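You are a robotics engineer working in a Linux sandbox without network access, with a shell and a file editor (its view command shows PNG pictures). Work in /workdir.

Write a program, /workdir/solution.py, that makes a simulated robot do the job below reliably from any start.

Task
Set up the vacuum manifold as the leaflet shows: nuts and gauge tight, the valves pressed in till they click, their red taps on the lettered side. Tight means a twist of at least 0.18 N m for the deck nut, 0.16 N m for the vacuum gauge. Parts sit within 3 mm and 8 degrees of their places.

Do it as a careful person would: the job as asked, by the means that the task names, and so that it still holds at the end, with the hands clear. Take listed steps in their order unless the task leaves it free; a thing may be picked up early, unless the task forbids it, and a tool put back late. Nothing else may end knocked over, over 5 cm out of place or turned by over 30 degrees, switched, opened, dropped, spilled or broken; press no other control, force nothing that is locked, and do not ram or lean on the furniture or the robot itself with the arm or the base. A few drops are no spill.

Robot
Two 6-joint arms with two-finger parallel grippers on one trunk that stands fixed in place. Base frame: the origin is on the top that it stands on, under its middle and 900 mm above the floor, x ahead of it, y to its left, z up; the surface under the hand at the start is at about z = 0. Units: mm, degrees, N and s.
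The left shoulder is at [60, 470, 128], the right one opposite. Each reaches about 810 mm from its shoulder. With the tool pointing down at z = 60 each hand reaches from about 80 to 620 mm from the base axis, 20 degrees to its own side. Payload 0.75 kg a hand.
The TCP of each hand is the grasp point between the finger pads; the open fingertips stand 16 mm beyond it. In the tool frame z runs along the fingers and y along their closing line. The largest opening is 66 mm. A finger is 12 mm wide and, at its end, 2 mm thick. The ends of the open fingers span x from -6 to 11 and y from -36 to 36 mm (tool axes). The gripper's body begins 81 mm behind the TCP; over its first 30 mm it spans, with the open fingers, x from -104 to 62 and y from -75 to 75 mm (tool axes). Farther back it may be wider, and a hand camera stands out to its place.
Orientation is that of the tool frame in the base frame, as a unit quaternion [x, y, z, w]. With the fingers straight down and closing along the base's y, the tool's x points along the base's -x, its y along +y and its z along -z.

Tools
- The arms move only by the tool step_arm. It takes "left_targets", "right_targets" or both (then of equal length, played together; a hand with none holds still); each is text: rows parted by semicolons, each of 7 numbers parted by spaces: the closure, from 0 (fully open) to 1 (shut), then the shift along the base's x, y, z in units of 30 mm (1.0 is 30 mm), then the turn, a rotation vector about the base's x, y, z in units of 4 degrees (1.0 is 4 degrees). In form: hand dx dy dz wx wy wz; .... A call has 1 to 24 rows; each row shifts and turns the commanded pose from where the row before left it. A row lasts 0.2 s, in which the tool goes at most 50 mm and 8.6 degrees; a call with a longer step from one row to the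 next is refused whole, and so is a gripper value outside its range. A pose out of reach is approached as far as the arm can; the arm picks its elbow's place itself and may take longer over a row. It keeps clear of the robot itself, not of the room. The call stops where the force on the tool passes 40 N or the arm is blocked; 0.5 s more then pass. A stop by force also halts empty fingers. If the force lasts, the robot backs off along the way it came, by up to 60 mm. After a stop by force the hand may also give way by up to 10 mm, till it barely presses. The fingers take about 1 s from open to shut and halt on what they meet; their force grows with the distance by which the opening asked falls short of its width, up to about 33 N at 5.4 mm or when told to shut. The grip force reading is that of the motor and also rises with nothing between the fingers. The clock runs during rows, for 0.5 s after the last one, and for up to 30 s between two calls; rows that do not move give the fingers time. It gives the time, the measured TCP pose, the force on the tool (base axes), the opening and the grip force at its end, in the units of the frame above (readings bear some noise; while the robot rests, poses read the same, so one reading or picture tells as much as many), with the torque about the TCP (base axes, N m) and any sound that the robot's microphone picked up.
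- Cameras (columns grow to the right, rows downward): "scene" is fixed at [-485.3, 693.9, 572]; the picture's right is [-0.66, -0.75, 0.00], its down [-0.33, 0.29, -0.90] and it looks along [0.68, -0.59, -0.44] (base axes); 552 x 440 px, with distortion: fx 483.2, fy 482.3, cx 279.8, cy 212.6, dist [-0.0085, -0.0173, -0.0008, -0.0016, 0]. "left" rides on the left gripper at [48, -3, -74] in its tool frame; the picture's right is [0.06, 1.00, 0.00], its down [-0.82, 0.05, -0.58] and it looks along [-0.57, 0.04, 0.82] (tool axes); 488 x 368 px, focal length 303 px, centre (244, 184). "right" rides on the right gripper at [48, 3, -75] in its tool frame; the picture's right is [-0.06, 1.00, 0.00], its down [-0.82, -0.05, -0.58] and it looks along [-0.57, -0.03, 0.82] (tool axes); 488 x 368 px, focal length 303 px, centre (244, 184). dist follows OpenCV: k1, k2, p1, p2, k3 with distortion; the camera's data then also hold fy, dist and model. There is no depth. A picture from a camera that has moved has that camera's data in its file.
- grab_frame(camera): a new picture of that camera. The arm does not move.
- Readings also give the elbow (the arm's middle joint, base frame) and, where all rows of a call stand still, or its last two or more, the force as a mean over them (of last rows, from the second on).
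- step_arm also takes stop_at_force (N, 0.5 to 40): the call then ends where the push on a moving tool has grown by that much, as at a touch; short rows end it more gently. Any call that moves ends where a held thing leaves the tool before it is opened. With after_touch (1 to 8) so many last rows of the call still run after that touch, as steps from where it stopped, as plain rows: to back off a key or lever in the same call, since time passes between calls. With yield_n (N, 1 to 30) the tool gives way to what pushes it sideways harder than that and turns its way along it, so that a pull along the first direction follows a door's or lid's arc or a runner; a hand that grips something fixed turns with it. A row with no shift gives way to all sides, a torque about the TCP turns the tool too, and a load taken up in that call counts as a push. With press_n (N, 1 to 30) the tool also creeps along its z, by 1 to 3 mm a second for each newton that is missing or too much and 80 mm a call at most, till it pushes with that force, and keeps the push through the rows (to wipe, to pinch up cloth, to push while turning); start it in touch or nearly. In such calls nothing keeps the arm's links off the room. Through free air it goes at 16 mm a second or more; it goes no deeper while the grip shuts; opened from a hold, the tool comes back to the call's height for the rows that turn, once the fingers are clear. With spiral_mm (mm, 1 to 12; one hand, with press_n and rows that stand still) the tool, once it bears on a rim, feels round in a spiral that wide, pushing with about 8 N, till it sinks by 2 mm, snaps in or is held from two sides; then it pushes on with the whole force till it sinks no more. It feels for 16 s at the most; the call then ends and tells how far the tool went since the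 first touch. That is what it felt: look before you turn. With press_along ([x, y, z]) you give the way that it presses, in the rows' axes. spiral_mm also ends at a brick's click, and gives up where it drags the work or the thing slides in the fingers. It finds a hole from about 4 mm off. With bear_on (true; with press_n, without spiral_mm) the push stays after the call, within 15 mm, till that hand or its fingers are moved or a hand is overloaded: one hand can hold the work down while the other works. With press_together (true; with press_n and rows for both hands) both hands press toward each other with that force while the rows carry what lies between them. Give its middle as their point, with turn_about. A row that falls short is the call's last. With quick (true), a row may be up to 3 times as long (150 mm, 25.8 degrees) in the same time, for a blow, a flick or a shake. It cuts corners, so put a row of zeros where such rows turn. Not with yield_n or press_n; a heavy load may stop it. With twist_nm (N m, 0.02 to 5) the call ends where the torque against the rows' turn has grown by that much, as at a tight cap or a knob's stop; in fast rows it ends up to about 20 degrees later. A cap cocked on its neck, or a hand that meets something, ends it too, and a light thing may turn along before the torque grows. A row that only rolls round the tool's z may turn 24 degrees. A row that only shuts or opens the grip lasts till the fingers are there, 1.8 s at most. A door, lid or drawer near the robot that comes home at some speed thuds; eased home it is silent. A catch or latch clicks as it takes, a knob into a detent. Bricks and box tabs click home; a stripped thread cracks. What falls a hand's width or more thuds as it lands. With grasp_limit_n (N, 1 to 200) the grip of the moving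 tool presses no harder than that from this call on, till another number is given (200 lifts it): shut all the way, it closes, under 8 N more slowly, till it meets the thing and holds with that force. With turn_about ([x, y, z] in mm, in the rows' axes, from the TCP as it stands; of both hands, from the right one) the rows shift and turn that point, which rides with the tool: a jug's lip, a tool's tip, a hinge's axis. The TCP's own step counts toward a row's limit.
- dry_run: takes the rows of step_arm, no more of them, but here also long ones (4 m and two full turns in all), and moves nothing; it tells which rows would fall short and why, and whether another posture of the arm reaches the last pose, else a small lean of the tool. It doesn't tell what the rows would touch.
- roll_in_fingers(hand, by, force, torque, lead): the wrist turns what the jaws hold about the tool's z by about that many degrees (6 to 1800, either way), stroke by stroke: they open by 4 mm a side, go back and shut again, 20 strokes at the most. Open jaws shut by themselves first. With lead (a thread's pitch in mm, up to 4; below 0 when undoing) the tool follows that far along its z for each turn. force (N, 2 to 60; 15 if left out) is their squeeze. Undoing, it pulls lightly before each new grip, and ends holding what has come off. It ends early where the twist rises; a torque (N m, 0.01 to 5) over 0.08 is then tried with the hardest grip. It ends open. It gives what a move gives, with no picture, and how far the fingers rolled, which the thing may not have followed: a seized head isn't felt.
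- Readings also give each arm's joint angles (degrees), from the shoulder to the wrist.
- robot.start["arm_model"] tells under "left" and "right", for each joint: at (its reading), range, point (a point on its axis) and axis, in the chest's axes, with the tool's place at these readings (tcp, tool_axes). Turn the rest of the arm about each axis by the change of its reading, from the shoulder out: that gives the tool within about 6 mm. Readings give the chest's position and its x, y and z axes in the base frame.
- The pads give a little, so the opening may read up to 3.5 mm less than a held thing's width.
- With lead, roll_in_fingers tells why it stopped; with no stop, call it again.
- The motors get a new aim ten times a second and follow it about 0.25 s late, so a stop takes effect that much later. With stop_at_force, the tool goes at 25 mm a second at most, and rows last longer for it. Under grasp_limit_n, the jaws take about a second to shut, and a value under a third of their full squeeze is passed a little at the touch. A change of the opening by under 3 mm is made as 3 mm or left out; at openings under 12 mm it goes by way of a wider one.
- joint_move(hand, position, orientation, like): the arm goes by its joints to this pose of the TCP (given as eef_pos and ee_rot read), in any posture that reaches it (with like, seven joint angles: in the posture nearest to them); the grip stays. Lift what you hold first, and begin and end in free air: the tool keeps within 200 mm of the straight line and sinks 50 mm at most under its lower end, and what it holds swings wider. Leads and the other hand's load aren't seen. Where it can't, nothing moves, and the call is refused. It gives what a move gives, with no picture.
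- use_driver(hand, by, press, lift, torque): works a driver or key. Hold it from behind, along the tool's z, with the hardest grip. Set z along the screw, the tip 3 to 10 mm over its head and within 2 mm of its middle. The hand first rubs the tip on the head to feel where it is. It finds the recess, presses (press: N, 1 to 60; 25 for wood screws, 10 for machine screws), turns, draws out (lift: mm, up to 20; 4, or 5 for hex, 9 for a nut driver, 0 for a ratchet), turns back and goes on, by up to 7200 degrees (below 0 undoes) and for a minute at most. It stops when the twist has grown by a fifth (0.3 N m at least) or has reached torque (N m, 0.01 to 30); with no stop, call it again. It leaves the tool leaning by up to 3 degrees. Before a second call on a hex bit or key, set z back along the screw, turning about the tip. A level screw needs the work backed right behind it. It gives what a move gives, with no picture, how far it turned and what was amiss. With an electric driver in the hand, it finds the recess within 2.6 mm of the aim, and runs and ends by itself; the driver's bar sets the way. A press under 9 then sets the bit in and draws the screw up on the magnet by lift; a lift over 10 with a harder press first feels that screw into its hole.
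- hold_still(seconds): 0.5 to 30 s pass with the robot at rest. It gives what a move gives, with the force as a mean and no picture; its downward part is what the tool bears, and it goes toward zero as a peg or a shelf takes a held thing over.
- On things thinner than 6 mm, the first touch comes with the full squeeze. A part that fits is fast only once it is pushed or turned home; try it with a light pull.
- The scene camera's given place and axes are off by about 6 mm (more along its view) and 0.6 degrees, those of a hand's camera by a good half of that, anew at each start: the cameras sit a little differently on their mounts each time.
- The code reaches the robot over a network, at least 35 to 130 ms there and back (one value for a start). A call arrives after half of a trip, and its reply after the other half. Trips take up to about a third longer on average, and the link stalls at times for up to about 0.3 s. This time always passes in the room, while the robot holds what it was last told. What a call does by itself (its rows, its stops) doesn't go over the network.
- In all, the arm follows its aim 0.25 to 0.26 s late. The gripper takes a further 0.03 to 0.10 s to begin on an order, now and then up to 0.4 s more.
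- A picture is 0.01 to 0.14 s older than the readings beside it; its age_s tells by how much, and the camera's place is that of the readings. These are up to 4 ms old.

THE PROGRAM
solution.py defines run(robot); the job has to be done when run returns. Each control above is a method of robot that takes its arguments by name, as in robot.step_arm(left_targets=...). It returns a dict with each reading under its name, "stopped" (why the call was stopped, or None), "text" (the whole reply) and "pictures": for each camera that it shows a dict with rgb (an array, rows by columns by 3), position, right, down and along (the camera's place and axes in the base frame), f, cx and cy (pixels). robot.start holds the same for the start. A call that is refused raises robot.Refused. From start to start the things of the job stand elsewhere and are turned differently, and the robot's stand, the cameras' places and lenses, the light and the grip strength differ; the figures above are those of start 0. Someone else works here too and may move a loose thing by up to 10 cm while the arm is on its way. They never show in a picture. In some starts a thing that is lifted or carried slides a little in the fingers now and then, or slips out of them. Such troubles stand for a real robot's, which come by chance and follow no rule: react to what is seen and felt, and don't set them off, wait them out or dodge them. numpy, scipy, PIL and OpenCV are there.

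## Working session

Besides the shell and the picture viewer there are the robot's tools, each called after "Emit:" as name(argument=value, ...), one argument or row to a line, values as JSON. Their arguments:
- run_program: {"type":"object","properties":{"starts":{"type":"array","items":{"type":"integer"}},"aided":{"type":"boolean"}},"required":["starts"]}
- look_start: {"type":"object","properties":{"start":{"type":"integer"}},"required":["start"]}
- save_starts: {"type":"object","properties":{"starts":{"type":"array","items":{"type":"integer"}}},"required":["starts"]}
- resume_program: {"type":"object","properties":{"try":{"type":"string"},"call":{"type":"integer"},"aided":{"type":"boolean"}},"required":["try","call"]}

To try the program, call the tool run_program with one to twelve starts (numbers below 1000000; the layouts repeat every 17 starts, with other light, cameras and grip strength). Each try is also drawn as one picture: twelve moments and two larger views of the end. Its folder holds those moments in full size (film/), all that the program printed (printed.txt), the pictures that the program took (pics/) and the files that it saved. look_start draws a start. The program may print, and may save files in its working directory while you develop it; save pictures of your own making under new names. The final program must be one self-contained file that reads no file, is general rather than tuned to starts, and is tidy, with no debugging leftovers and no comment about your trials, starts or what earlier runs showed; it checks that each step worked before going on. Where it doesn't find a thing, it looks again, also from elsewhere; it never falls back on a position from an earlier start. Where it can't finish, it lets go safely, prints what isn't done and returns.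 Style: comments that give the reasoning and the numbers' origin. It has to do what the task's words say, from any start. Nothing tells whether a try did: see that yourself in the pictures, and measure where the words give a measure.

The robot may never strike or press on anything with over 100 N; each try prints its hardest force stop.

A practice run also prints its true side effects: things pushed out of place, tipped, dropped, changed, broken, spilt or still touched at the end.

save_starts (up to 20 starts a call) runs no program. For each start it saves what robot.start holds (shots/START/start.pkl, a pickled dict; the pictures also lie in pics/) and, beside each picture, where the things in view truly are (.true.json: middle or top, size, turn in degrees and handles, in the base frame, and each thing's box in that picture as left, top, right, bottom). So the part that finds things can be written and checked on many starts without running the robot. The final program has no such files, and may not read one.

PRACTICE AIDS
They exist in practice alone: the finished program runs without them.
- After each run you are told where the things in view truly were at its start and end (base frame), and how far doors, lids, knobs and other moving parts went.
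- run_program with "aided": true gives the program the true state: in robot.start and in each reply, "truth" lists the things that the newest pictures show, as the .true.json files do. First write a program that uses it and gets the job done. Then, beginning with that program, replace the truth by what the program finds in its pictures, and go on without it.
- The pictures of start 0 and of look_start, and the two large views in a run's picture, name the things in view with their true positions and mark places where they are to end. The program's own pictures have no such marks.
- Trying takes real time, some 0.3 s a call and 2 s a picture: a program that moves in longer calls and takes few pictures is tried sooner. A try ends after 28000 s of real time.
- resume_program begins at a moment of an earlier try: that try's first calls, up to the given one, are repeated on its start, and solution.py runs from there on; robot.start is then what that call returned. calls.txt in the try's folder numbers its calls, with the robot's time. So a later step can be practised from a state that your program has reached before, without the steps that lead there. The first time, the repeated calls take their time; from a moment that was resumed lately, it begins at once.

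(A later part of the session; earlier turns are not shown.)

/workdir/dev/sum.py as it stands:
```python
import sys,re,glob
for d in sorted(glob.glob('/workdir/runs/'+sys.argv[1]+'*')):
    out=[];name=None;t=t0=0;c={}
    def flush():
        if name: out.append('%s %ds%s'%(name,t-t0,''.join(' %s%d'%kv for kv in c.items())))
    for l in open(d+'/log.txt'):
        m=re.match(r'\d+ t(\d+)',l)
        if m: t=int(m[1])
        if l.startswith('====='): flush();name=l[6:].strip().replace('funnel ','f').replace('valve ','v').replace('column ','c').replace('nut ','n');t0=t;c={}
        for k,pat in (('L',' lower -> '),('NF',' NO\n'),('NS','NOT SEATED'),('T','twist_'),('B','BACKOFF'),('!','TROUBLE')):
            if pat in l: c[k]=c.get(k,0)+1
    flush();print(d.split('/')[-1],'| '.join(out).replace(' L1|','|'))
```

Emit:
run_program(
  starts=[18,20,23,24,25,26,27,28,29,31,32,33],
)

```text
start 18: the program ran to its end; ended at 267 s after 112 calls; force stops 0; side effects: none; picture: runs/036_start18/film.png
truly, at the start (base frame, mm): manifold base middle [246.0, 137.0, 42.0], turned -79.0 degrees; waste trough middle [284.0, -114.0, 22.0], turned 8.0 degrees; manifold deck middle [326.0, 357.0, 6.0], turned 0.0 degrees; spin column middle [267.0, 513.0, 26.0], turned -89.0 degrees; column funnel middle [207.0, -199.0, 34.0], turned -88.0 degrees; spin column middle [312.0, 514.0, 26.0], turned -89.0 degrees; column funnel middle [252.0, -198.0, 34.0], turned -88.0 degrees; spin column middle [357.0, 515.0, 26.0], turned -89.0 degrees; column funnel middle [297.0, -196.0, 34.0], turned -88.0 degrees; spin column middle [402.0, 516.0, 26.0], turned -89.0 degrees; column funnel middle [342.0, -194.0, 34.0], turned -88.0 degrees; deck nut middle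 [109.0, -212.0, 8.0], turned -77.0 degrees; deck nut middle [133.0, -273.0, 8.0], turned -108.0 degrees; vacuum gauge middle [427.0, -253.0, 18.0], turned -123.0 degrees; luer valve middle [265.0, 468.0, 29.0], turned -89.0 degrees; luer valve middle [310.0, 469.0, 29.0], turned -89.0 degrees
truly, at the end (base frame, mm): manifold base middle [246.0, 137.0, 42.0], turned -79.0 degrees; waste trough middle [78.0, 151.0, 22.0], turned 94.0 degrees; manifold deck middle [326.0, 357.0, 6.0], turned 0.0 degrees; spin column middle [267.0, 513.0, 26.0], turned -89.0 degrees; column funnel middle [207.0, -199.0, 34.0], turned -88.0 degrees; spin column middle [312.0, 514.0, 26.0], turned -89.0 degrees; column funnel middle [252.0, -198.0, 34.0], turned -88.0 degrees; spin column middle [357.0, 515.0, 26.0], turned -89.0 degrees; column funnel middle [297.0, -196.0, 34.0], turned -88.0 degrees; spin column middle [402.0, 516.0, 26.0], turned -89.0 degrees; column funnel middle [342.0, -194.0, 34.0], turned -88.0 degrees; deck nut middle [109.0, -212.0, 8.0], turned -77.0 degrees; deck nut middle [133.0, -273.0, 8.0], turned -108.0 degrees; vacuum gauge middle [427.0, -253.0, 18.0], turned -123.0 degrees; luer valve middle [265.0, 468.0, 29.0], turned -89.0 degrees; luer valve middle [310.0, 469.0, 29.0], turned -89.0 degrees

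start 20: the program ran to its end; ended at 862 s after 378 calls; force stops 0; side effects: vm tray is still touched; picture: runs/036_start20/film.png
truly, at the start (base frame, mm): manifold base middle [230.0, 111.0, 42.0], turned -107.0 degrees; waste trough middle [315.0, -147.0, 22.0], turned -3.0 degrees; manifold deck middle [256.0, 380.0, 6.0], turned 11.0 degrees; spin column middle [224.0, 522.0, 26.0], turned -87.0 degrees; column funnel middle [241.0, -220.0, 34.0], turned -93.0 degrees; spin column middle [269.0, 524.0, 26.0], turned -87.0 degrees; column funnel middle [286.0, -223.0, 34.0], turned -93.0 degrees; spin column middle [314.0, 527.0, 26.0], turned -87.0 degrees; column funnel middle [331.0, -225.0, 34.0], turned -93.0 degrees; spin column middle [358.0, 529.0, 26.0], turned -87.0 degrees; column funnel middle [375.0, -227.0, 34.0], turned -93.0 degrees; deck nut middle [301.0, -336.0, 8.0], turned -94.0 degrees; deck nut middle [177.0, -299.0, 8.0], turned -100.0 degrees; vacuum gauge middle [446.0, -177.0, 18.0], turned -101.0 degrees; luer valve middle [223.0, 477.0, 29.0], turned -87.0 degrees; luer valve middle [268.0, 479.0, 29.0], turned -87.0 degrees
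truly, at the end (base frame, mm): manifold base middle [230.0, 111.0, 42.0], turned -107.0 degrees; waste trough middle [288.0, 375.0, 190.0], turned 91.0 degrees; manifold deck middle [256.0, 380.0, 6.0], turned 11.0 degrees; spin column middle [224.0, 522.0, 26.0], turned -87.0 degrees; column funnel middle [241.0, -220.0, 34.0], turned -93.0 degrees; spin column middle [269.0, 524.0, 26.0], turned -87.0 degrees; column funnel middle [286.0, -223.0, 34.0], turned -93.0 degrees; spin column middle [314.0, 527.0, 26.0], turned -87.0 degrees; column funnel middle [331.0, -225.0, 34.0], turned -93.0 degrees; spin column middle [358.0, 529.0, 26.0], turned -87.0 degrees; column funnel middle [375.0, -227.0, 34.0], turned -93.0 degrees; deck nut middle [301.0, -336.0, 8.0], turned -94.0 degrees; deck nut middle [177.0, -299.0, 8.0], turned -100.0 degrees; vacuum gauge middle [446.0, -177.0, 18.0], turned -101.0 degrees; luer valve middle [223.0, 477.0, 29.0], turned -87.0 degrees; luer valve middle [268.0, 479.0, 29.0], turned -87.0 degrees

start 23: the program ran to its end; ended at 635 s after 295 calls; force stops 0; side effects: vm tray is still touched; picture: runs/036_start23/film.png
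truly, at the start (base frame, mm): manifold base middle [190.0, 148.0, 42.0], turned -70.0 degrees; waste trough middle [210.0, -85.0, 22.0], turned -4.0 degrees; manifold deck middle [323.0, 382.0, 6.0], turned 3.0 degrees; spin column middle [190.0, 514.0, 26.0], turned -84.0 degrees; column funnel middle [174.0, -218.0, 34.0], turned -94.0 degrees; spin column middle [235.0, 518.0, 26.0], turned -84.0 degrees; column funnel middle [218.0, -221.0, 34.0], turned -94.0 degrees; spin column middle [280.0, 523.0, 26.0], turned -84.0 degrees; column funnel middle [263.0, -223.0, 34.0], turned -94.0 degrees; spin column middle [324.0, 528.0, 26.0], turned -84.0 degrees; column funnel middle [308.0, -226.0, 34.0], turned -94.0 degrees; deck nut middle [99.0, -221.0, 8.0], turned -76.0 degrees; deck nut middle [360.0, -215.0, 8.0], turned -90.0 degrees; vacuum gauge middle [348.0, -334.0, 18.0], turned -81.0 degrees; luer valve middle [192.0, 468.0, 29.0], turned -84.0 degrees; luer valve middle [237.0, 473.0, 29.0], turned -84.0 degrees
truly, at the end (base frame, mm): manifold base middle [190.0, 148.0, 42.0], turned -70.0 degrees; waste trough middle [290.0, 380.0, 196.0], turned 91.0 degrees; manifold deck middle [323.0, 382.0, 6.0], turned 3.0 degrees; spin column middle [190.0, 514.0, 26.0], turned -84.0 degrees; column funnel middle [174.0, -218.0, 34.0], turned -94.0 degrees; spin column middle [235.0, 518.0, 26.0], turned -84.0 degrees; column funnel middle [218.0, -221.0, 34.0], turned -94.0 degrees; spin column middle [280.0, 523.0, 26.0], turned -84.0 degrees; column funnel middle [263.0, -223.0, 34.0], turned -94.0 degrees; spin column middle [324.0, 528.0, 26.0], turned -84.0 degrees; column funnel middle [308.0, -226.0, 34.0], turned -94.0 degrees; deck nut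 middle [99.0, -221.0, 8.0], turned -76.0 degrees; deck nut middle [360.0, -215.0, 8.0], turned -90.0 degrees; vacuum gauge middle [348.0, -334.0, 18.0], turned -81.0 degrees; luer valve middle [192.0, 468.0, 29.0], turned -84.0 degrees; luer valve middle [237.0, 473.0, 29.0], turned -84.0 degrees

start 24: the program ran to its end; ended at 186 s after 102 calls; force stops 0; side effects: none; picture: runs/036_start24/film.png
truly, at the start (base frame, mm): manifold base middle [233.0, 101.0, 42.0], turned -91.0 degrees; waste trough middle [275.0, -135.0, 22.0], turned 2.0 degrees; manifold deck middle [245.0, 345.0, 6.0], turned 0.0 degrees; spin column middle [219.0, 507.0, 26.0], turned -89.0 degrees; column funnel middle [206.0, -202.0, 34.0], turned -96.0 degrees; spin column middle [264.0, 508.0, 26.0], turned -89.0 degrees; column funnel middle [250.0, -206.0, 34.0], turned -96.0 degrees; spin column middle [309.0, 509.0, 26.0], turned -89.0 degrees; column funnel middle [295.0, -211.0, 34.0], turned -96.0 degrees; spin column middle [354.0, 510.0, 26.0], turned -89.0 degrees; column funnel middle [340.0, -215.0, 34.0], turned -96.0 degrees; deck nut middle [69.0, -249.0, 8.0], turned -120.0 degrees; deck nut middle [145.0, -230.0, 8.0], turned -102.0 degrees; vacuum gauge middle [434.0, -240.0, 18.0], turned -112.0 degrees; luer valve middle [216.0, 462.0, 29.0], turned -89.0 degrees; luer valve middle [261.0, 463.0, 29.0], turned -89.0 degrees
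truly, at the end (base frame, mm): manifold base middle [233.0, 101.0, 42.0], turned -91.0 degrees; waste trough middle [160.0, -132.0, 23.0], turned 5.0 degrees; manifold deck middle [245.0, 345.0, 6.0], turned 0.0 degrees; spin column middle [219.0, 507.0, 26.0], turned -89.0 degrees; column funnel middle [206.0, -202.0, 34.0], turned -96.0 degrees; spin column middle [264.0, 508.0, 26.0], turned -89.0 degrees; column funnel middle [250.0, -206.0, 34.0], turned -96.0 degrees; spin column middle [309.0, 509.0, 26.0], turned -89.0 degrees; column funnel middle [295.0, -211.0, 34.0], turned -96.0 degrees; spin column middle [354.0, 510.0, 26.0], turned -89.0 degrees; column funnel middle [340.0, -215.0, 34.0], turned -96.0 degrees; deck nut middle [69.0, -249.0, 8.0], turned -120.0 degrees; deck nut middle [145.0, -230.0, 8.0], turned -102.0 degrees; vacuum gauge middle [434.0, -240.0, 18.0], turned -112.0 degrees; luer valve middle [216.0, 462.0, 29.0], turned -89.0 degrees; luer valve middle [261.0, 463.0, 29.0], turned -89.0 degrees

start 25: the program ran to its end; ended at 262 s after 115 calls; force stops 0; side effects: none; picture: runs/036_start25/film.png
truly, at the start (base frame, mm): manifold base middle [250.0, 118.0, 42.0], turned -106.0 degrees; waste trough middle [237.0, -113.0, 22.0], turned -3.0 degrees; manifold deck middle [339.0, 386.0, 6.0], turned 3.0 degrees; spin column middle [261.0, 530.0, 26.0], turned -91.0 degrees; column funnel middle [205.0, -196.0, 34.0], turned -89.0 degrees; spin column middle [306.0, 529.0, 26.0], turned -91.0 degrees; column funnel middle [250.0, -195.0, 34.0], turned -89.0 degrees; spin column middle [351.0, 528.0, 26.0], turned -91.0 degrees; column funnel middle [295.0, -195.0, 34.0], turned -89.0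 degrees; spin column middle [396.0, 528.0, 26.0], turned -91.0 degrees; column funnel middle [340.0, -194.0, 34.0], turned -89.0 degrees; deck nut middle [129.0, -304.0, 8.0], turned -126.0 degrees; deck nut middle [219.0, -295.0, 8.0], turned -110.0 degrees; vacuum gauge middle [383.0, -262.0, 18.0], turned -69.0 degrees; luer valve middle [257.0, 485.0, 29.0], turned -91.0 degrees; luer valve middle [302.0, 484.0, 29.0], turned -91.0 degrees
truly, at the end (base frame, mm): manifold base middle [250.0, 118.0, 42.0], turned -106.0 degrees; waste trough middle [113.0, 183.0, 22.0], turned 76.0 degrees; manifold deck middle [339.0, 386.0, 6.0], turned 3.0 degrees; spin column middle [261.0, 530.0, 26.0], turned -91.0 degrees; column funnel middle [205.0, -196.0, 34.0], turned -89.0 degrees; spin column middle [306.0, 529.0, 26.0], turned -91.0 degrees; column funnel middle [250.0, -195.0, 34.0], turned -89.0 degrees; spin column middle [351.0, 528.0, 26.0], turned -91.0 degrees; column funnel middle [295.0, -195.0, 34.0], turned -89.0 degrees; spin column middle [396.0, 528.0, 26.0], turned -91.0 degrees; column funnel middle [340.0, -194.0, 34.0], turned -89.0 degrees; deck nut middle [129.0, -304.0, 8.0], turned -126.0 degrees; deck nut middle [219.0, -295.0, 8.0], turned -110.0 degrees; vacuum gauge middle [383.0, -262.0, 18.0], turned -69.0 degrees; luer valve middle [257.0, 485.0, 29.0], turned -91.0 degrees; luer valve middle [302.0, 484.0, 29.0], turned -91.0 degrees

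start 26: the program ran to its end; ended at 861 s after 345 calls; force stops 0; side effects: vm tray is still touched; picture: runs/036_start26/film.png
truly, at the start (base frame, mm): manifold base middle [209.0, 132.0, 42.0], turned -65.0 degrees; waste trough middle [271.0, -112.0, 22.0], turned -21.0 degrees; manifold deck middle [288.0, 385.0, 6.0], turned 2.0 degrees; spin column middle [204.0, 523.0, 26.0], turned -97.0 degrees; column funnel middle [214.0, -220.0, 34.0], turned -89.0 degrees; spin column middle [249.0, 518.0, 26.0], turned -97.0 degrees; column funnel middle [259.0, -220.0, 34.0], turned -89.0 degrees; spin column middle [293.0, 512.0, 26.0], turned -97.0 degrees; column funnel middle [304.0, -219.0, 34.0], turned -89.0 degrees; spin column middle [338.0, 507.0, 26.0], turned -97.0 degrees; column funnel middle [349.0, -218.0, 34.0], turned -89.0 degrees; deck nut middle [133.0, -284.0, 8.0], turned -101.0 degrees; deck nut middle [147.0, -205.0, 8.0], turned -101.0 degrees; vacuum gauge middle [332.0, -294.0, 18.0], turned -103.0 degrees; luer valve middle [196.0, 479.0, 29.0], turned -97.0 degrees; luer valve middle [240.0, 473.0, 29.0], turned -97.0 degrees
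truly, at the end (base frame, mm): manifold base middle [209.0, 132.0, 42.0], turned -65.0 degrees; waste trough middle [286.0, 375.0, 194.0], turned 91.0 degrees; manifold deck middle [288.0, 385.0, 6.0], turned 2.0 degrees; spin column middle [204.0, 523.0, 26.0], turned -97.0 degrees; column funnel middle [214.0, -220.0, 34.0], turned -89.0 degrees; spin column middle [249.0, 518.0, 26.0], turned -97.0 degrees; column funnel middle [259.0, -220.0, 34.0], turned -89.0 degrees; spin column middle [293.0, 512.0, 26.0], turned -97.0 degrees; column funnel middle [304.0, -219.0, 34.0], turned -89.0 degrees; spin column middle [338.0, 507.0, 26.0], turned -97.0 degrees; column funnel middle [349.0, -218.0, 34.0], turned -89.0 degrees; deck nut middle [133.0, -284.0, 8.0], turned -101.0 degrees; deck nut middle [147.0, -205.0, 8.0], turned -101.0 degrees; vacuum gauge middle [332.0, -294.0, 18.0], turned -103.0 degrees; luer valve middle [196.0, 479.0, 29.0], turned -97.0 degrees; luer valve middle [240.0, 473.0, 29.0], turned -97.0 degrees

start 27: the program ran to its end; ended at 468 s after 185 calls; force stops 0; side effects: none; picture: runs/036_start27/film.png
truly, at the start (base frame, mm): manifold base middle [239.0, 86.0, 42.0], turned -84.0 degrees; waste trough middle [205.0, -139.0, 22.0], turned 3.0 degrees; manifold deck middle [166.0, 341.0, 6.0], turned 11.0 degrees; spin column middle [251.0, 526.0, 26.0], turned -98.0 degrees; column funnel middle [204.0, -225.0, 34.0], turned -84.0 degrees; spin column middle [296.0, 520.0, 26.0], turned -98.0 degrees; column funnel middle [248.0, -220.0, 34.0], turned -84.0 degrees; spin column middle [341.0, 514.0, 26.0], turned -98.0 degrees; column funnel middle [293.0, -215.0, 34.0], turned -84.0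 degrees; spin column middle [385.0, 508.0, 26.0], turned -98.0 degrees; column funnel middle [338.0, -211.0, 34.0], turned -84.0 degrees; deck nut middle [92.0, -292.0, 8.0], turned -108.0 degrees; deck nut middle [384.0, -296.0, 8.0], turned -102.0 degrees; vacuum gauge middle [433.0, -204.0, 18.0], turned -89.0 degrees; luer valve middle [242.0, 482.0, 29.0], turned -98.0 degrees; luer valve middle [287.0, 476.0, 29.0], turned -98.0 degrees
truly, at the end (base frame, mm): manifold base middle [239.0, 86.0, 42.0], turned -84.0 degrees; waste trough middle [126.0, 142.0, 23.0], turned 111.0 degrees; manifold deck middle [166.0, 341.0, 6.0], turned 11.0 degrees; spin column middle [251.0, 526.0, 26.0], turned -98.0 degrees; column funnel middle [204.0, -225.0, 34.0], turned -84.0 degrees; spin column middle [296.0, 520.0, 26.0], turned -98.0 degrees; column funnel middle [248.0, -220.0, 34.0], turned -84.0 degrees; spin column middle [341.0, 514.0, 26.0], turned -98.0 degrees; column funnel middle [293.0, -215.0, 34.0], turned -84.0 degrees; spin column middle [385.0, 508.0, 26.0], turned -98.0 degrees; column funnel middle [338.0, -211.0, 34.0], turned -84.0 degrees; deck nut middle [92.0, -292.0, 8.0], turned -108.0 degrees; deck nut middle [384.0, -296.0, 8.0], turned -102.0 degrees; vacuum gauge middle [433.0, -204.0, 18.0], turned -89.0 degrees; luer valve middle [242.0, 482.0, 29.0], turned -98.0 degrees; luer valve middle [287.0, 476.0, 29.0], turned -98.0 degrees

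start 28: the program ran to its end; ended at 323 s after 142 calls; force stops 0; side effects: none; picture: runs/036_start28/film.png
truly, at the start (base frame, mm): manifold base middle [271.0, 78.0, 42.0], turned -86.0 degrees; waste trough middle [247.0, -142.0, 22.0], turned 5.0 degrees; manifold deck middle [339.0, 370.0, 6.0], turned 8.0 degrees; spin column middle [280.0, 530.0, 26.0], turned -98.0 degrees; column funnel middle [190.0, -223.0, 34.0], turned -85.0 degrees; spin column middle [325.0, 524.0, 26.0], turned -98.0 degrees; column funnel middle [235.0, -219.0, 34.0], turned -85.0 degrees; spin column middle [369.0, 517.0, 26.0], turned -98.0 degrees; column funnel middle [279.0, -215.0, 34.0], turned -85.0 degrees; spin column middle [414.0, 511.0, 26.0], turned -98.0 degrees; column funnel middle [324.0, -212.0, 34.0], turned -85.0 degrees; deck nut middle [125.0, -200.0, 8.0], turned -75.0 degrees; deck nut middle [381.0, -267.0, 8.0], turned -73.0 degrees; vacuum gauge middle [449.0, -201.0, 18.0], turned -82.0 degrees; luer valve middle [271.0, 486.0, 29.0], turned -98.0 degrees; luer valve middle [315.0, 480.0, 29.0], turned -98.0 degrees
truly, at the end (base frame, mm): manifold base middle [271.0, 78.0, 42.0], turned -86.0 degrees; waste trough middle [337.0, 298.0, 30.0], turned 135.0 degrees; manifold deck middle [339.0, 370.0, 6.0], turned 8.0 degrees; spin column middle [280.0, 530.0, 26.0], turned -98.0 degrees; column funnel middle [190.0, -223.0, 34.0], turned -85.0 degrees; spin column middle [325.0, 524.0, 26.0], turned -98.0 degrees; column funnel middle [235.0, -219.0, 34.0], turned -85.0 degrees; spin column middle [369.0, 517.0, 26.0], turned -98.0 degrees; column funnel middle [279.0, -215.0, 34.0], turned -85.0 degrees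; spin column middle [414.0, 511.0, 26.0], turned -98.0 degrees; column funnel middle [324.0, -212.0, 34.0], turned -85.0 degrees; deck nut middle [125.0, -200.0, 8.0], turned -75.0 degrees; deck nut middle [381.0, -267.0, 8.0], turned -73.0 degrees; vacuum gauge middle [449.0, -201.0, 18.0], turned -82.0 degrees; luer valve middle [271.0, 486.0, 29.0], turned -98.0 degrees; luer valve middle [315.0, 480.0, 29.0], turned -98.0 degrees

start 29: the program ran to its end; ended at 671 s after 288 calls; force stops 0; side effects: none; picture: runs/036_start29/film.png
truly, at the start (base frame, mm): manifold base middle [210.0, 95.0, 42.0], turned -69.0 degrees; waste trough middle [234.0, -147.0, 22.0], turned -1.0 degrees; manifold deck middle [275.0, 365.0, 6.0], turned 6.0 degrees; spin column middle [224.0, 506.0, 26.0], turned -86.0 degrees; column funnel middle [237.0, -219.0, 34.0], turned -88.0 degrees; spin column middle [269.0, 509.0, 26.0], turned -86.0 degrees; column funnel middle [282.0, -218.0, 34.0], turned -88.0 degrees; spin column middle [314.0, 511.0, 26.0], turned -86.0 degrees; column funnel middle [327.0, -216.0, 34.0], turned -88.0 degrees; spin column middle [359.0, 514.0, 26.0], turned -86.0 degrees; column funnel middle [372.0, -215.0, 34.0], turned -88.0 degrees; deck nut middle [107.0, -228.0, 8.0], turned -107.0 degrees; deck nut middle [123.0, -301.0, 8.0], turned -60.0 degrees; vacuum gauge middle [334.0, -291.0, 18.0], turned -62.0 degrees; luer valve middle [224.0, 460.0, 29.0], turned -86.0 degrees; luer valve middle [269.0, 463.0, 29.0], turned -86.0 degrees
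truly, at the end (base frame, mm): manifold base middle [210.0, 95.0, 42.0], turned -69.0 degrees; waste trough middle [262.0, 328.0, 34.0], turned 37.0 degrees; manifold deck middle [275.0, 365.0, 6.0], turned 6.0 degrees; spin column middle [224.0, 506.0, 26.0], turned -86.0 degrees; column funnel middle [237.0, -219.0, 34.0], turned -88.0 degrees; spin column middle [269.0, 509.0, 26.0], turned -86.0 degrees; column funnel middle [282.0, -218.0, 34.0], turned -88.0 degrees; spin column middle [314.0, 511.0, 26.0], turned -86.0 degrees; column funnel middle [327.0, -216.0, 34.0], turned -88.0 degrees; spin column middle [359.0, 514.0, 26.0], turned -86.0 degrees; column funnel middle [372.0, -215.0, 34.0], turned -88.0 degrees; deck nut middle [107.0, -228.0, 8.0], turned -107.0 degrees; deck nut middle [123.0, -301.0, 8.0], turned -60.0 degrees; vacuum gauge middle [334.0, -291.0, 18.0], turned -62.0 degrees; luer valve middle [224.0, 460.0, 29.0], turned -86.0 degrees; luer valve middle [269.0, 464.0, 29.0], turned -97.0 degrees

start 31: the program ran to its end; ended at 461 s after 232 calls; force stops 0; side effects: none; picture: runs/036_start31/film.png
truly, at the start (base frame, mm): manifold base middle [258.0, 91.0, 42.0], turned -94.0 degrees; waste trough middle [279.0, -130.0, 22.0], turned 1.0 degrees; manifold deck middle [250.0, 330.0, 6.0], turned -7.0 degrees; spin column middle [278.0, 514.0, 26.0], turned -85.0 degrees; column funnel middle [265.0, -205.0, 34.0], turned -87.0 degrees; spin column middle [323.0, 518.0, 26.0], turned -85.0 degrees; column funnel middle [310.0, -203.0, 34.0], turned -87.0 degrees; spin column middle [367.0, 522.0, 26.0], turned -85.0 degrees; column funnel middle [355.0, -201.0, 34.0], turned -87.0 degrees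; spin column middle [412.0, 527.0, 26.0], turned -85.0 degrees; column funnel middle [400.0, -199.0, 34.0], turned -87.0 degrees; deck nut middle [183.0, -307.0, 8.0], turned -89.0 degrees; deck nut middle [326.0, -324.0, 8.0], turned -53.0 degrees; vacuum gauge middle [390.0, -311.0, 18.0], turned -95.0 degrees; luer valve middle [279.0, 469.0, 29.0], turned -85.0 degrees; luer valve middle [324.0, 473.0, 29.0], turned -85.0 degrees
truly, at the end (base frame, mm): manifold base middle [258.0, 91.0, 42.0], turned -94.0 degrees; waste trough middle [259.0, 126.0, 59.0], turned 86.0 degrees; manifold deck middle [250.0, 330.0, 6.0], turned -7.0 degrees; spin column middle [278.0, 514.0, 26.0], turned -85.0 degrees; column funnel middle [265.0, -205.0, 34.0], turned -87.0 degrees; spin column middle [323.0, 518.0, 26.0], turned -85.0 degrees; column funnel middle [310.0, -203.0, 34.0], turned -87.0 degrees; spin column middle [367.0, 522.0, 26.0], turned -85.0 degrees; column funnel middle [355.0, -201.0, 34.0], turned -87.0 degrees; spin column middle [412.0, 527.0, 26.0], turned -85.0 degrees; column funnel middle [400.0, -199.0, 34.0], turned -87.0 degrees; deck nut middle [183.0, -307.0, 8.0], turned -89.0 degrees; deck nut middle [326.0, -324.0, 8.0], turned -53.0 degrees; vacuum gauge middle [390.0, -311.0, 18.0], turned -95.0 degrees; luer valve middle [279.0, 469.0, 29.0], turned -85.0 degrees; luer valve middle [324.0, 473.0, 29.0], turned -85.0 degrees

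start 32: the program ran to its end; ended at 1414 s after 932 calls; force stops 1, the hardest at 44 N; side effects: none; picture: runs/036_start32/film.png
truly, at the start (base frame, mm): manifold base middle [195.0, 123.0, 42.0], turned -72.0 degrees; waste trough middle [196.0, -127.0, 22.0], turned -2.0 degrees; manifold deck middle [356.0, 372.0, 6.0], turned 3.0 degrees; spin column middle [238.0, 514.0, 26.0], turned -94.0 degrees; column funnel middle [212.0, -196.0, 34.0], turned -102.0 degrees; spin column middle [282.0, 511.0, 26.0], turned -94.0 degrees; column funnel middle [256.0, -205.0, 34.0], turned -102.0 degrees; spin column middle [327.0, 508.0, 26.0], turned -94.0 degrees; column funnel middle [300.0, -215.0, 34.0], turned -102.0 degrees; spin column middle [372.0, 505.0, 26.0], turned -94.0 degrees; column funnel middle [344.0, -224.0, 34.0], turned -102.0 degrees; deck nut middle [125.0, -186.0, 8.0], turned -71.0 degrees; deck nut middle [143.0, -292.0, 8.0], turned -61.0 degrees; vacuum gauge middle [318.0, -309.0, 18.0], turned -104.0 degrees; luer valve middle [232.0, 469.0, 29.0], turned -94.0 degrees; luer valve middle [277.0, 466.0, 29.0], turned -94.0 degrees
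truly, at the end (base frame, mm): manifold base middle [191.0, 131.0, 42.0], turned -73.0 degrees; manifold deck middle [182.0, 160.0, 66.0], turned -73.0 degrees; spin column middle [199.0, 103.0, 111.0], turned -92.0 degrees; column funnel middle [199.0, 102.0, 145.0], turned -12.0 degrees; spin column middle [187.0, 141.0, 111.0], turned -93.0 degrees; column funnel middle [187.0, 141.0, 145.0], turned -133.0 degrees; spin column middle [175.0, 179.0, 111.0], turned -99.0 degrees; column funnel middle [175.0, 179.0, 145.0], turned -145.0 degrees; spin column middle [163.0, 217.0, 111.0], turned -73.0 degrees; column funnel middle [163.0, 217.0, 145.0], turned -104.0 degrees; deck nut middle [151.0, 260.0, 80.0], turned -74.0 degrees; deck nut middle [213.0, 59.0, 80.0], turned -96.0 degrees; vacuum gauge middle [233.0, -5.0, 68.0], turned -16.0 degrees; luer valve middle [196.0, 102.0, 82.0], turned -74.0 degrees; luer valve middle [184.0, 140.0, 83.0], turned -73.0 degrees; luer valve middle [173.0, 178.0, 82.0], turned -72.0 degrees

start 33: the program ran to its end; ended at 1385 s after 893 calls; force stops 0; side effects: none; picture: runs/036_start33/film.png
truly, at the start (base frame, mm): manifold base middle [219.0, 127.0, 42.0], turned -97.0 degrees; waste trough middle [212.0, -111.0, 22.0], turned -9.0 degrees; manifold deck middle [308.0, 375.0, 6.0], turned -9.0 degrees; spin column middle [310.0, 525.0, 26.0], turned -93.0 degrees; column funnel middle [309.0, -226.0, 34.0], turned -81.0 degrees; spin column middle [355.0, 522.0, 26.0], turned -93.0 degrees; column funnel middle [353.0, -218.0, 34.0], turned -81.0 degrees; spin column middle [400.0, 519.0, 26.0], turned -93.0 degrees; column funnel middle [398.0, -211.0, 34.0], turned -81.0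 degrees; spin column middle [445.0, 517.0, 26.0], turned -93.0 degrees; column funnel middle [442.0, -204.0, 34.0], turned -81.0 degrees; deck nut middle [87.0, -162.0, 8.0], turned -71.0 degrees; deck nut middle [136.0, -255.0, 8.0], turned -125.0 degrees; vacuum gauge middle [343.0, -339.0, 18.0], turned -110.0 degrees; luer valve middle [305.0, 480.0, 29.0], turned -93.0 degrees; luer valve middle [350.0, 477.0, 29.0], turned -93.0 degrees
truly, at the end (base frame, mm): manifold base middle [217.0, 129.0, 42.0], turned -97.0 degrees; manifold deck middle [220.0, 160.0, 66.0], turned -97.0 degrees; spin column middle [212.0, 100.0, 111.0], turned -114.0 degrees; column funnel middle [212.0, 100.0, 145.0], turned -35.0 degrees; spin column middle [217.0, 140.0, 111.0], turned -115.0 degrees; column funnel middle [217.0, 140.0, 145.0], turned -172.0 degrees; spin column middle [222.0, 179.0, 111.0], turned -114.0 degrees; column funnel middle [222.0, 180.0, 145.0], turned -169.0 degrees; spin column middle [227.0, 219.0, 111.0], turned -97.0 degrees; column funnel middle [226.0, 219.0, 145.0], turned -98.0 degrees; deck nut middle [207.0, 55.0, 80.0], turned -84.0 degrees; vacuum gauge middle [199.0, -12.0, 68.0], turned -53.0 degrees; luer valve middle [209.0, 100.0, 82.0], turned -98.0 degrees; luer valve middle [214.0, 140.0, 82.0], turned -100.0 degrees; luer valve middle [219.0, 180.0, 82.0], turned -98.0 degrees; luer valve middle [224.0, 219.0, 82.0], turned -98.0 degrees
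```

```bash
cd /workdir && ls && wc -l src/*.py && python dev/sum.py 036 | head -150
```

```text
cases
dev
pics
runs
shots
solution.py
src
start0
   93 src/a_geometry.py
  231 src/b_shapes.py
  153 src/c_vision.py
  230 src/d_world.py
  354 src/e_arm.py
  165 src/f_bench.py
  228 src/g_hands.py
  110 src/h_job.py
 1564 total
036_start18 survey 32s NF4| waste trough 235s B1 !1
036_start20 survey 52s NF8| waste trough 798s L2 B3 !1
036_start23 survey 48s NF7| waste trough 575s B3 L1 !1
036_start24 survey 38s NF5| waste trough 148s L1 B1 !1
036_start25 survey 51s NF8| waste trough 211s B1 !1
036_start26 survey 46s NF7| waste trough 802s L2 B3 !1
036_start27 survey 44s NF7| waste trough 424s L1 B2 !1
036_start28 survey 36s NF6| waste trough 287s L1 B1 !1
036_start29 survey 51s NF8| waste trough 619s L3 NF1 B3 !1
036_start31 survey 45s NF8| waste trough 416s L2 B1 !1
036_start32 survey 46s NF8| waste trough 54s| deck 39s| n1 273s NF1 L2 T10| n2 198s L2 T8| gauge 120s L1 T6| v1 46s| v2 58s L1 NS1| v3 42s| v4 82s| c1 42s| c2 49s| c3 43s| c4 66s| f1 84s L2| f2 43s| f3 49s| f4 42s| tidying up 33s L1
036_start33 survey 44s NF6| waste trough 89s| deck 40s| n1 211s L2 T9| n2 197s L2 T8| gauge 133s L1 T6| v1 64s| v2 45s| v3 42s| v4 41s| c1 45s| c2 44s| c3 55s| c4 44s| f1 114s L2| f2 46s| f3 47s| f4 45s| tidying up 35s L1
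```

```bash
cd /workdir && cat src/g_hands.py src/h_job.py
```

```text
# ---------------------------------------------------------------------------- handling things

PADS = at(2.4, 0, 8)                          # the middle of the grip, in the tool frame
SETTLED = spread(.05, (.4, .4, .5))           # the push fits have some play
SHIFTED = spread((1, .4, 1), (1, 3, 1))       # between flat pads a part mainly rocks and slides


def heading(pose):
    """Where a tool's camera looks."""
    return wrap(yaw_of(pose) + 180)


class Hands(Bench):
    """Picking up, setting down and fitting."""

    def check_hold(self, arm):
        """Look how the part sits in the fingers now."""
        part, picture = arm.held, arm.photo()
        for scale in (1, 3):
            part.loosen(SHIFTED * scale, inv(part.local) @ PADS)
            if self.world.match(picture, arm.camera, part.stack()):
                return picture
        raise Trouble(f"the {part.name} does not show in the fingers")

    def pick(self, arm, part):
        hold = part.hold
        if arm.held is part:
            return
        for _ in range(6):
            grip = self.best_grip(arm, part, part.pose(), part.stack() or [part])[1]
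            if grip is None:
                raise Trouble(f"the {part.name} is out of the {arm.side} arm's reach")
            arm.travel(part.pose() @ grip @ STAND_OFF, self.safe_height(arm))
            arm.set_opening(hold.opening, grasp_limit_n=200)
            if not self.in_place(arm, part.root()):
                continue
            arm.move(at(z=20) @ part.pose() @ grip @ at(z=-12))
            if not self.in_place(arm, part.root()):
                continue
            if arm.approach(at(z=9) @ part.pose() @ grip):
                if arm.glide(part.pose() @ grip, stop_at_force=12):
                    arm.relax()
                arm.set_opening(0)
            if abs(arm.opening - hold.width) < 3:
                part.hand_to(arm.tool, spread(.8, .5))
                arm.held = part
                return
            arm.set_opening(hold.opening)
            arm.move(at(z=50) @ arm.pose(), step=15)
        raise Trouble(f"cannot get hold of the {part.name}")

    def lift(self, arm, height=40):
        arm.move(at(z=height) @ arm.pose(), step=12)
        self.check_hold(arm)

    def release(self, arm, parent):
        """Open the fingers, and draw them off upwards."""
        part, arm.held = arm.held, None
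        part.hand_to(parent, spread(1, 2))
        arm.set_opening(min(part.hold.width + 13, part.hold.opening))
        arm.move(at(z=45) @ arm.pose(), step=12)

    def lower(self, arm, place, force):
        """Sink until the held part bears on something; returns its height over this place.

        The joints' friction can pass for a touch, so it goes on as long as it gets any lower.
        """
        part, height = arm.held, np.inf
        for _ in range(4):
            below = at(z=-9) @ place @ inv(part.local)
            if height < np.inf:
                below = at(z=-9 - height) @ arm.pose()
            arm.glide(below, stop_at_force=force)
            height, before = gap(place, part.pose())[2], height
            if height < 2.5 or height > before - 1:
                break
        return height

    def set_down(self, arm, spot):
        """Carry the held thing to a spot on the bench; just over the bench if that way is free."""
        thing = arm.held
        self.lift(arm, 10)
        above = at(z=10) @ spot @ inv(thing.local)
        way = gap(arm.pose(), above)
        points = arm.outline()
        if min(self.clearance(apply(frame(None, share * way[:3]) @ arm.pose(), points), [])
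               for share in np.linspace(0, 1, 12)) > 10 + np.linalg.norm(way[3:]) * 150:
            arm.move(above, step=15)
        else:
            arm.travel(above, self.safe_height(arm))
        self.check_hold(arm)
        self.lower(arm, spot, 6)
        self.release(arm, None)
        thing.put(None, at(*thing.pose()[:2, 3], 0, yaw_of(thing.pose())), NUDGED)
        self.in_place(arm, thing)

    def relay_spot(self, thing):
        """A free spot where the right hand can set down what it holds and the left can work."""
        stack, hand, offers = thing.stack(), hand_points(thing.hold.opening), []
        # The right hand should face the middle; a long thing is to lie across the arms' way.
        yaw = yaw_of(thing.pose())
        yaw -= wrap(heading(self.right.pose()) - 70) if thing.hold.yaws is ROUND else wrap(yaw, 180)
        for x, y in product(range(130, 340, 20), range(-170, 50, 10)):
            spot = at(x, y, 0, yaw)
            room = min(self.clearance(apply(spot, thing.shape.rows[::4, :3]), stack),
                       self.clearance(apply(spot @ inv(thing.local), hand), stack))
            far = max(np.hypot(*(arm.links.shoulder[:2] - (x, y))) for arm in (self.left, self.right))
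            if room > 12:
                offers.append((far - 2 * min(room, 35) - min(x, 170), x, y))
        best, most = None, -10
        for _, x, y in sorted(offers)[:60]:
            spot = at(x, y, 0, yaw)
            if most < 10 and self.right.posture_for(at(z=60) @ spot @ inv(thing.local)) is not None:
                merit = min(self.best_grip(self.left, part, spot @ inv(thing.pose()) @ part.pose(), stack)[0]
                            for part in stack[1:] or stack)
                best, most = (spot, merit) if merit > most else (best, most)
        if best is None:
            raise Trouble(f"there is no free spot to pass the {thing.name} to the left hand")
        return best

    def pass_left(self, thing):
        """The right hand moves a thing to where the left hand can take it, or take from it."""
        self.park(self.left)
        self.pick(self.right, thing)
        self.homes.setdefault(thing, at(*thing.pose()[:2, 3], 0, yaw_of(thing.pose())))
        self.set_down(self.right, self.relay_spot(thing))

    def take(self, arm, part):
        """Get a part into this hand, with the other's help if it is too far off."""
        if arm.held is part:
            return
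        if not part.known:
            for view in self.views_of(arm, self.left.pose()[:3, 3]) + self.views_of(arm, self.base.pose()[:3, 3]):
                arm.set_opening(FULL_OPENING)
                arm.travel(pointing(*view), self.safe_height(arm))
                self.look(arm)
            raise SystemError("lost")
        if arm is self.left and (self.right.held or self.best_grip(arm, part, part.pose(), part.root().stack())[1] is None):
            self.pass_left(part.root())
        self.park(self.other(arm))
        self.pick(arm, part)
        self.lift(arm)

    def fit(self, arm, goal):
        """Put the held part into its seat, turned to suit the camera as far as its symmetry allows."""
        part, support, seat, depth, facing = arm.held, goal.support, goal.seat, goal.depth, goal.facing
        turn = yaw_of(self.base.pose()) + facing - heading(support.pose() @ seat @ inv(part.local))
        if part.hold.yaws is not ROUND:
            turn -= wrap(turn, 360 / len(part.hold.yaws))
        seat = seat @ at(yaw=turn)

        def place():
            """Upright, whatever the lean of the part below."""
            pose = support.pose() @ seat
            return at(*pose[:3, 3], yaw_of(pose))

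        def tool(height, shift=(0, 0)):
            return frame(None, self.base.pose()[:3, :3] @ (*shift, height)) @ place() @ inv(part.local)

        bias, sighted = np.zeros(3), False
        for attempt in range(12):
            if not sighted:
                arm.travel(tool(depth + 45, goal.aside), self.safe_height(arm))
                self.check_hold(arm)
                if not self.in_place(arm, self.base):
                    continue
            arm.move(tool(depth + 20))
            sighted = self.base in self.world.update(self.check_hold(arm), arm.camera, self.base)
            # The fits leave about a millimetre.  Each approach misses by chance, so take a good one.
            for _ in range(4):
                arm.approach(frame(None, bias) @ tool(depth + 1.5), part.local[:3, 3], 7)
                if np.linalg.norm((gap(place(), part.pose())[:3] - bias)[:2]) < .75:
                    break
            if self.lower(arm, frame(None, bias) @ place(), 6) < goal.rest:
                return
            # It bears on a rim.  Aim at the other side first, and then all round.
            bias = apply(at(yaw=137 * attempt), gap(part.pose(), place())[:3] * (1, 1, 0))
            bias *= goal.slack / np.linalg.norm(bias)
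            arm.move(at(z=12) @ arm.pose(), step=6)
            self.base.loosen(NUDGED / 3)
        raise Trouble(f"the {part.name} does not go into its place")

    def seated(self, arm, part, seat):
        """Look whether a part that was let go sits where it should."""
        part.put(part.parent, seat, spread((.7, .7, 3), (3, 3, 5)))
        self.base.loosen(NUDGED)
        for other in self.valves + self.columns + self.funnels:
            other.loosen(SETTLED)
        picture, counts = self.look(arm, self.base, part)
        found = self.base in counts and self.world.match(picture, arm.camera, [part])
        miss = gap(seat, part.local)
        return found and np.linalg.norm(miss[:3]) < 2 and np.linalg.norm(miss[3:]) < 7 * DEG

    def screw(self, arm, part, seat, tips):
        """Run a nut or the gauge down its thread, stroke by stroke, and tighten it.

        Off the wrist's axis a gripped part would drag the base round, so each grip is aimed anew.
        """
        def grip():
            return pointing(*apply(self.base.pose() @ seat, UP * tips), heading(arm.pose())) @ at(-.5, 0, -17)

        def regrip(rolled, force):
            arm.set_opening(part.hold.opening)
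            arm.roll(rolled - arm.rolled())
            part.loosen(spread((.05, .05, 1), .01))
            self.base.loosen(NUDGED)
            if not self.in_place(arm, self.base):
                raise Trouble("the base has moved")
            for _ in range(3):
                if np.abs(gap(arm.pose() @ at(z=15), grip() @ at(z=15)) / spread((1.3, 1.3, 3.5), 1.5)).max() < 1:
                    break
                arm.approach(grip(), aside=6)
                arm.relax()
            arm.set_opening(0, grasp_limit_n=force)

        for _ in range(14):
            regrip(-160, 18)
            # A stroke takes it 0.9 mm down.  The last ones are slow, as a stop comes 0.25 s late.
            if arm.roll(160 - arm.rolled(), 23 if gap(seat, part.local)[2] > 2.3 else 7, twist_nm=.12):
                part.local = at(z=-.9) @ part.local
                continue
            regrip(-100, 200)
            if not arm.roll(57, 2.5, twist_nm=.25):
                arm.set_opening(part.hold.opening)
                return arm.move(at(z=45) @ arm.pose(), step=12)
        raise Trouble(f"the {part.name} does not get tight")


# ---------------------------------------------------------------------------- the job

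# Where a part goes: its seat in the supporting part's frame, how deep it enters, under what height
# it counts as entered, where the camera looks and how far aside it first stands so as to see past
# the part (both in the base's axes), and the play of the fit.
Goal = namedtuple("Goal", "part support seat depth rest facing aside slack", defaults=[(0, 0), .5])
THREAD = 5.5                                  # a nut or the gauge rests this high before it is turned


class Job(Hands):
    """The leaflet's steps."""

    def survey(self):
        for arm, things in ((self.left, [self.base, self.deck, self.rack]),
                            (self.right, [self.trough, self.funnel_rack, self.gauge, *self.nuts])):
            self.search(arm, things, VIEWS[arm.side])
            self.park(arm)

    def confirm(self, arm, goal):
        if not self.seated(arm, goal.part, goal.seat):
            raise Trouble(f"the {goal.part.name} does not sit right")

    def lay(self, goal):
        arm = self.left
        self.take(arm, goal.part)
        self.fit(arm, goal)
        if goal.support is not self.base:
            arm.press(3)
        self.release(arm, goal.support)
        self.confirm(arm, goal)

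    def fasten(self, goal):
        part = goal.part
        arm, tips = (self.right, 16) if part is self.gauge else (self.left, 6)
        if part.parent is not self.base:
            self.take(arm, part)
            self.fit(arm, goal._replace(seat=at(z=THREAD) @ goal.seat))
            self.release(arm, self.base)
            part.put(self.base, at(z=THREAD) @ goal.seat, spread((.1, .1, 2), .1))
        self.park(self.other(arm))
        above = apply(self.base.pose() @ goal.seat, UP * (tips + 50))
        arm.travel(pointing(*above, yaw_of(self.base.pose()) + goal.facing), above[2])
        self.screw(arm, part, goal.seat, tips)
        self.confirm(arm, goal)

    def click_in(self, goal):
        arm, valve = self.left, goal.part
        if valve.parent is not self.deck:
            self.take(arm, valve)
            self.fit(arm, goal)
            arm.heard = ""
            arm.press(15)
            self.release(arm, self.deck)
        for _ in range(4):
            if self.seated(arm, valve, goal.seat) and "snap" in arm.heard:
                return
            # The smooth valve slides in the pads at about 25 N, so go on with the tips on its rim.
            rim = valve.pose() @ pointing(0, 0, VALVE_TOP + 2, 90) @ at(-2.4, 0, -17)
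            arm.move(at(z=20) @ rim)
            arm.set_opening(6)
            arm.approach(rim, aside=7)
            arm.press(30)
            arm.move(at(z=30) @ arm.pose(), step=12)
            arm.set_opening(valve.hold.opening)
        raise Trouble(f"the {valve.name} does not click")

    def tidy_up(self):
        """Put the funnel rack back where it stood, and take the hands away."""
        self.park(self.left)
        rack = self.funnel_rack
        if rack in self.homes:
            self.pick(self.right, rack)
            self.set_down(self.right, self.homes[rack])
        self.park(self.right)

    def back_off(self):
        """After a trouble: note what was lost, and get the hands up into free air."""
        for arm in self.left, self.right:
            if arm.held and arm.opening < .6 * arm.held.hold.width:
                arm.held.known, arm.held.parent, arm.held = False, None, None
            if not arm.held and arm.closure:
                arm.set_opening(arm.opening + 14)
            if arm.pose()[2, 3] < self.safe_height(arm):
                arm.move(arm.raised(arm.pose(), arm.pose()[2, 3] + 40), step=12)

    def insist(self, name, step):
        """Try a step a few times; each try goes on from the state that the last one left."""
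        for _ in range(3):
            try:
                return step()
            except (Trouble, self.robot.Refused) as trouble:
                print(f"{name}: {trouble}")
                self.back_off()
        raise Trouble(f"gave up on the {name}")

    def steps(self):
        base, deck_top = self.base, BODY_TOP + DECK_TOP
        goals = [(self.lay, Goal(self.trough, base, at(BODY_X, 0, 14), 46, 3.5, 90, (0, -90), 2)),
                 (self.lay, Goal(self.deck, base, at(BODY_X, 0, BODY_TOP), 24, 3.5, 0, (-40, 55)))]
        goals += [(self.fasten, Goal(nut, base, at(BODY_X + x, 0, deck_top), 6, 3.5, 90, (0, -20)))
                  for nut, x in zip(self.nuts, STUDS)]
        goals += [(self.fasten, Goal(self.gauge, base, at(POST_X, 0, POST_TOP), 5.5, 3.5, 180, (45, 0)))]
        goals += [(self.click_in, Goal(valve, self.deck, at(x, 0, 2), 10, 8, 90))
                  for valve, x in zip(self.valves, PORTS[::-1])]
        goals += [(self.lay, Goal(column, valve, at(z=31), 10, 5, 90))
                  for column, valve in zip(self.columns, self.valves)]
        goals += [(self.lay, Goal(funnel, column, at(z=23), 13, 5, 0))
                  for funnel, column in zip(self.funnels, self.columns)]
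        return ([("survey", self.survey)] + [(goal.part.name, partial(how, goal)) for how, goal in goals]
                + [("tidying up", self.tidy_up)])
```

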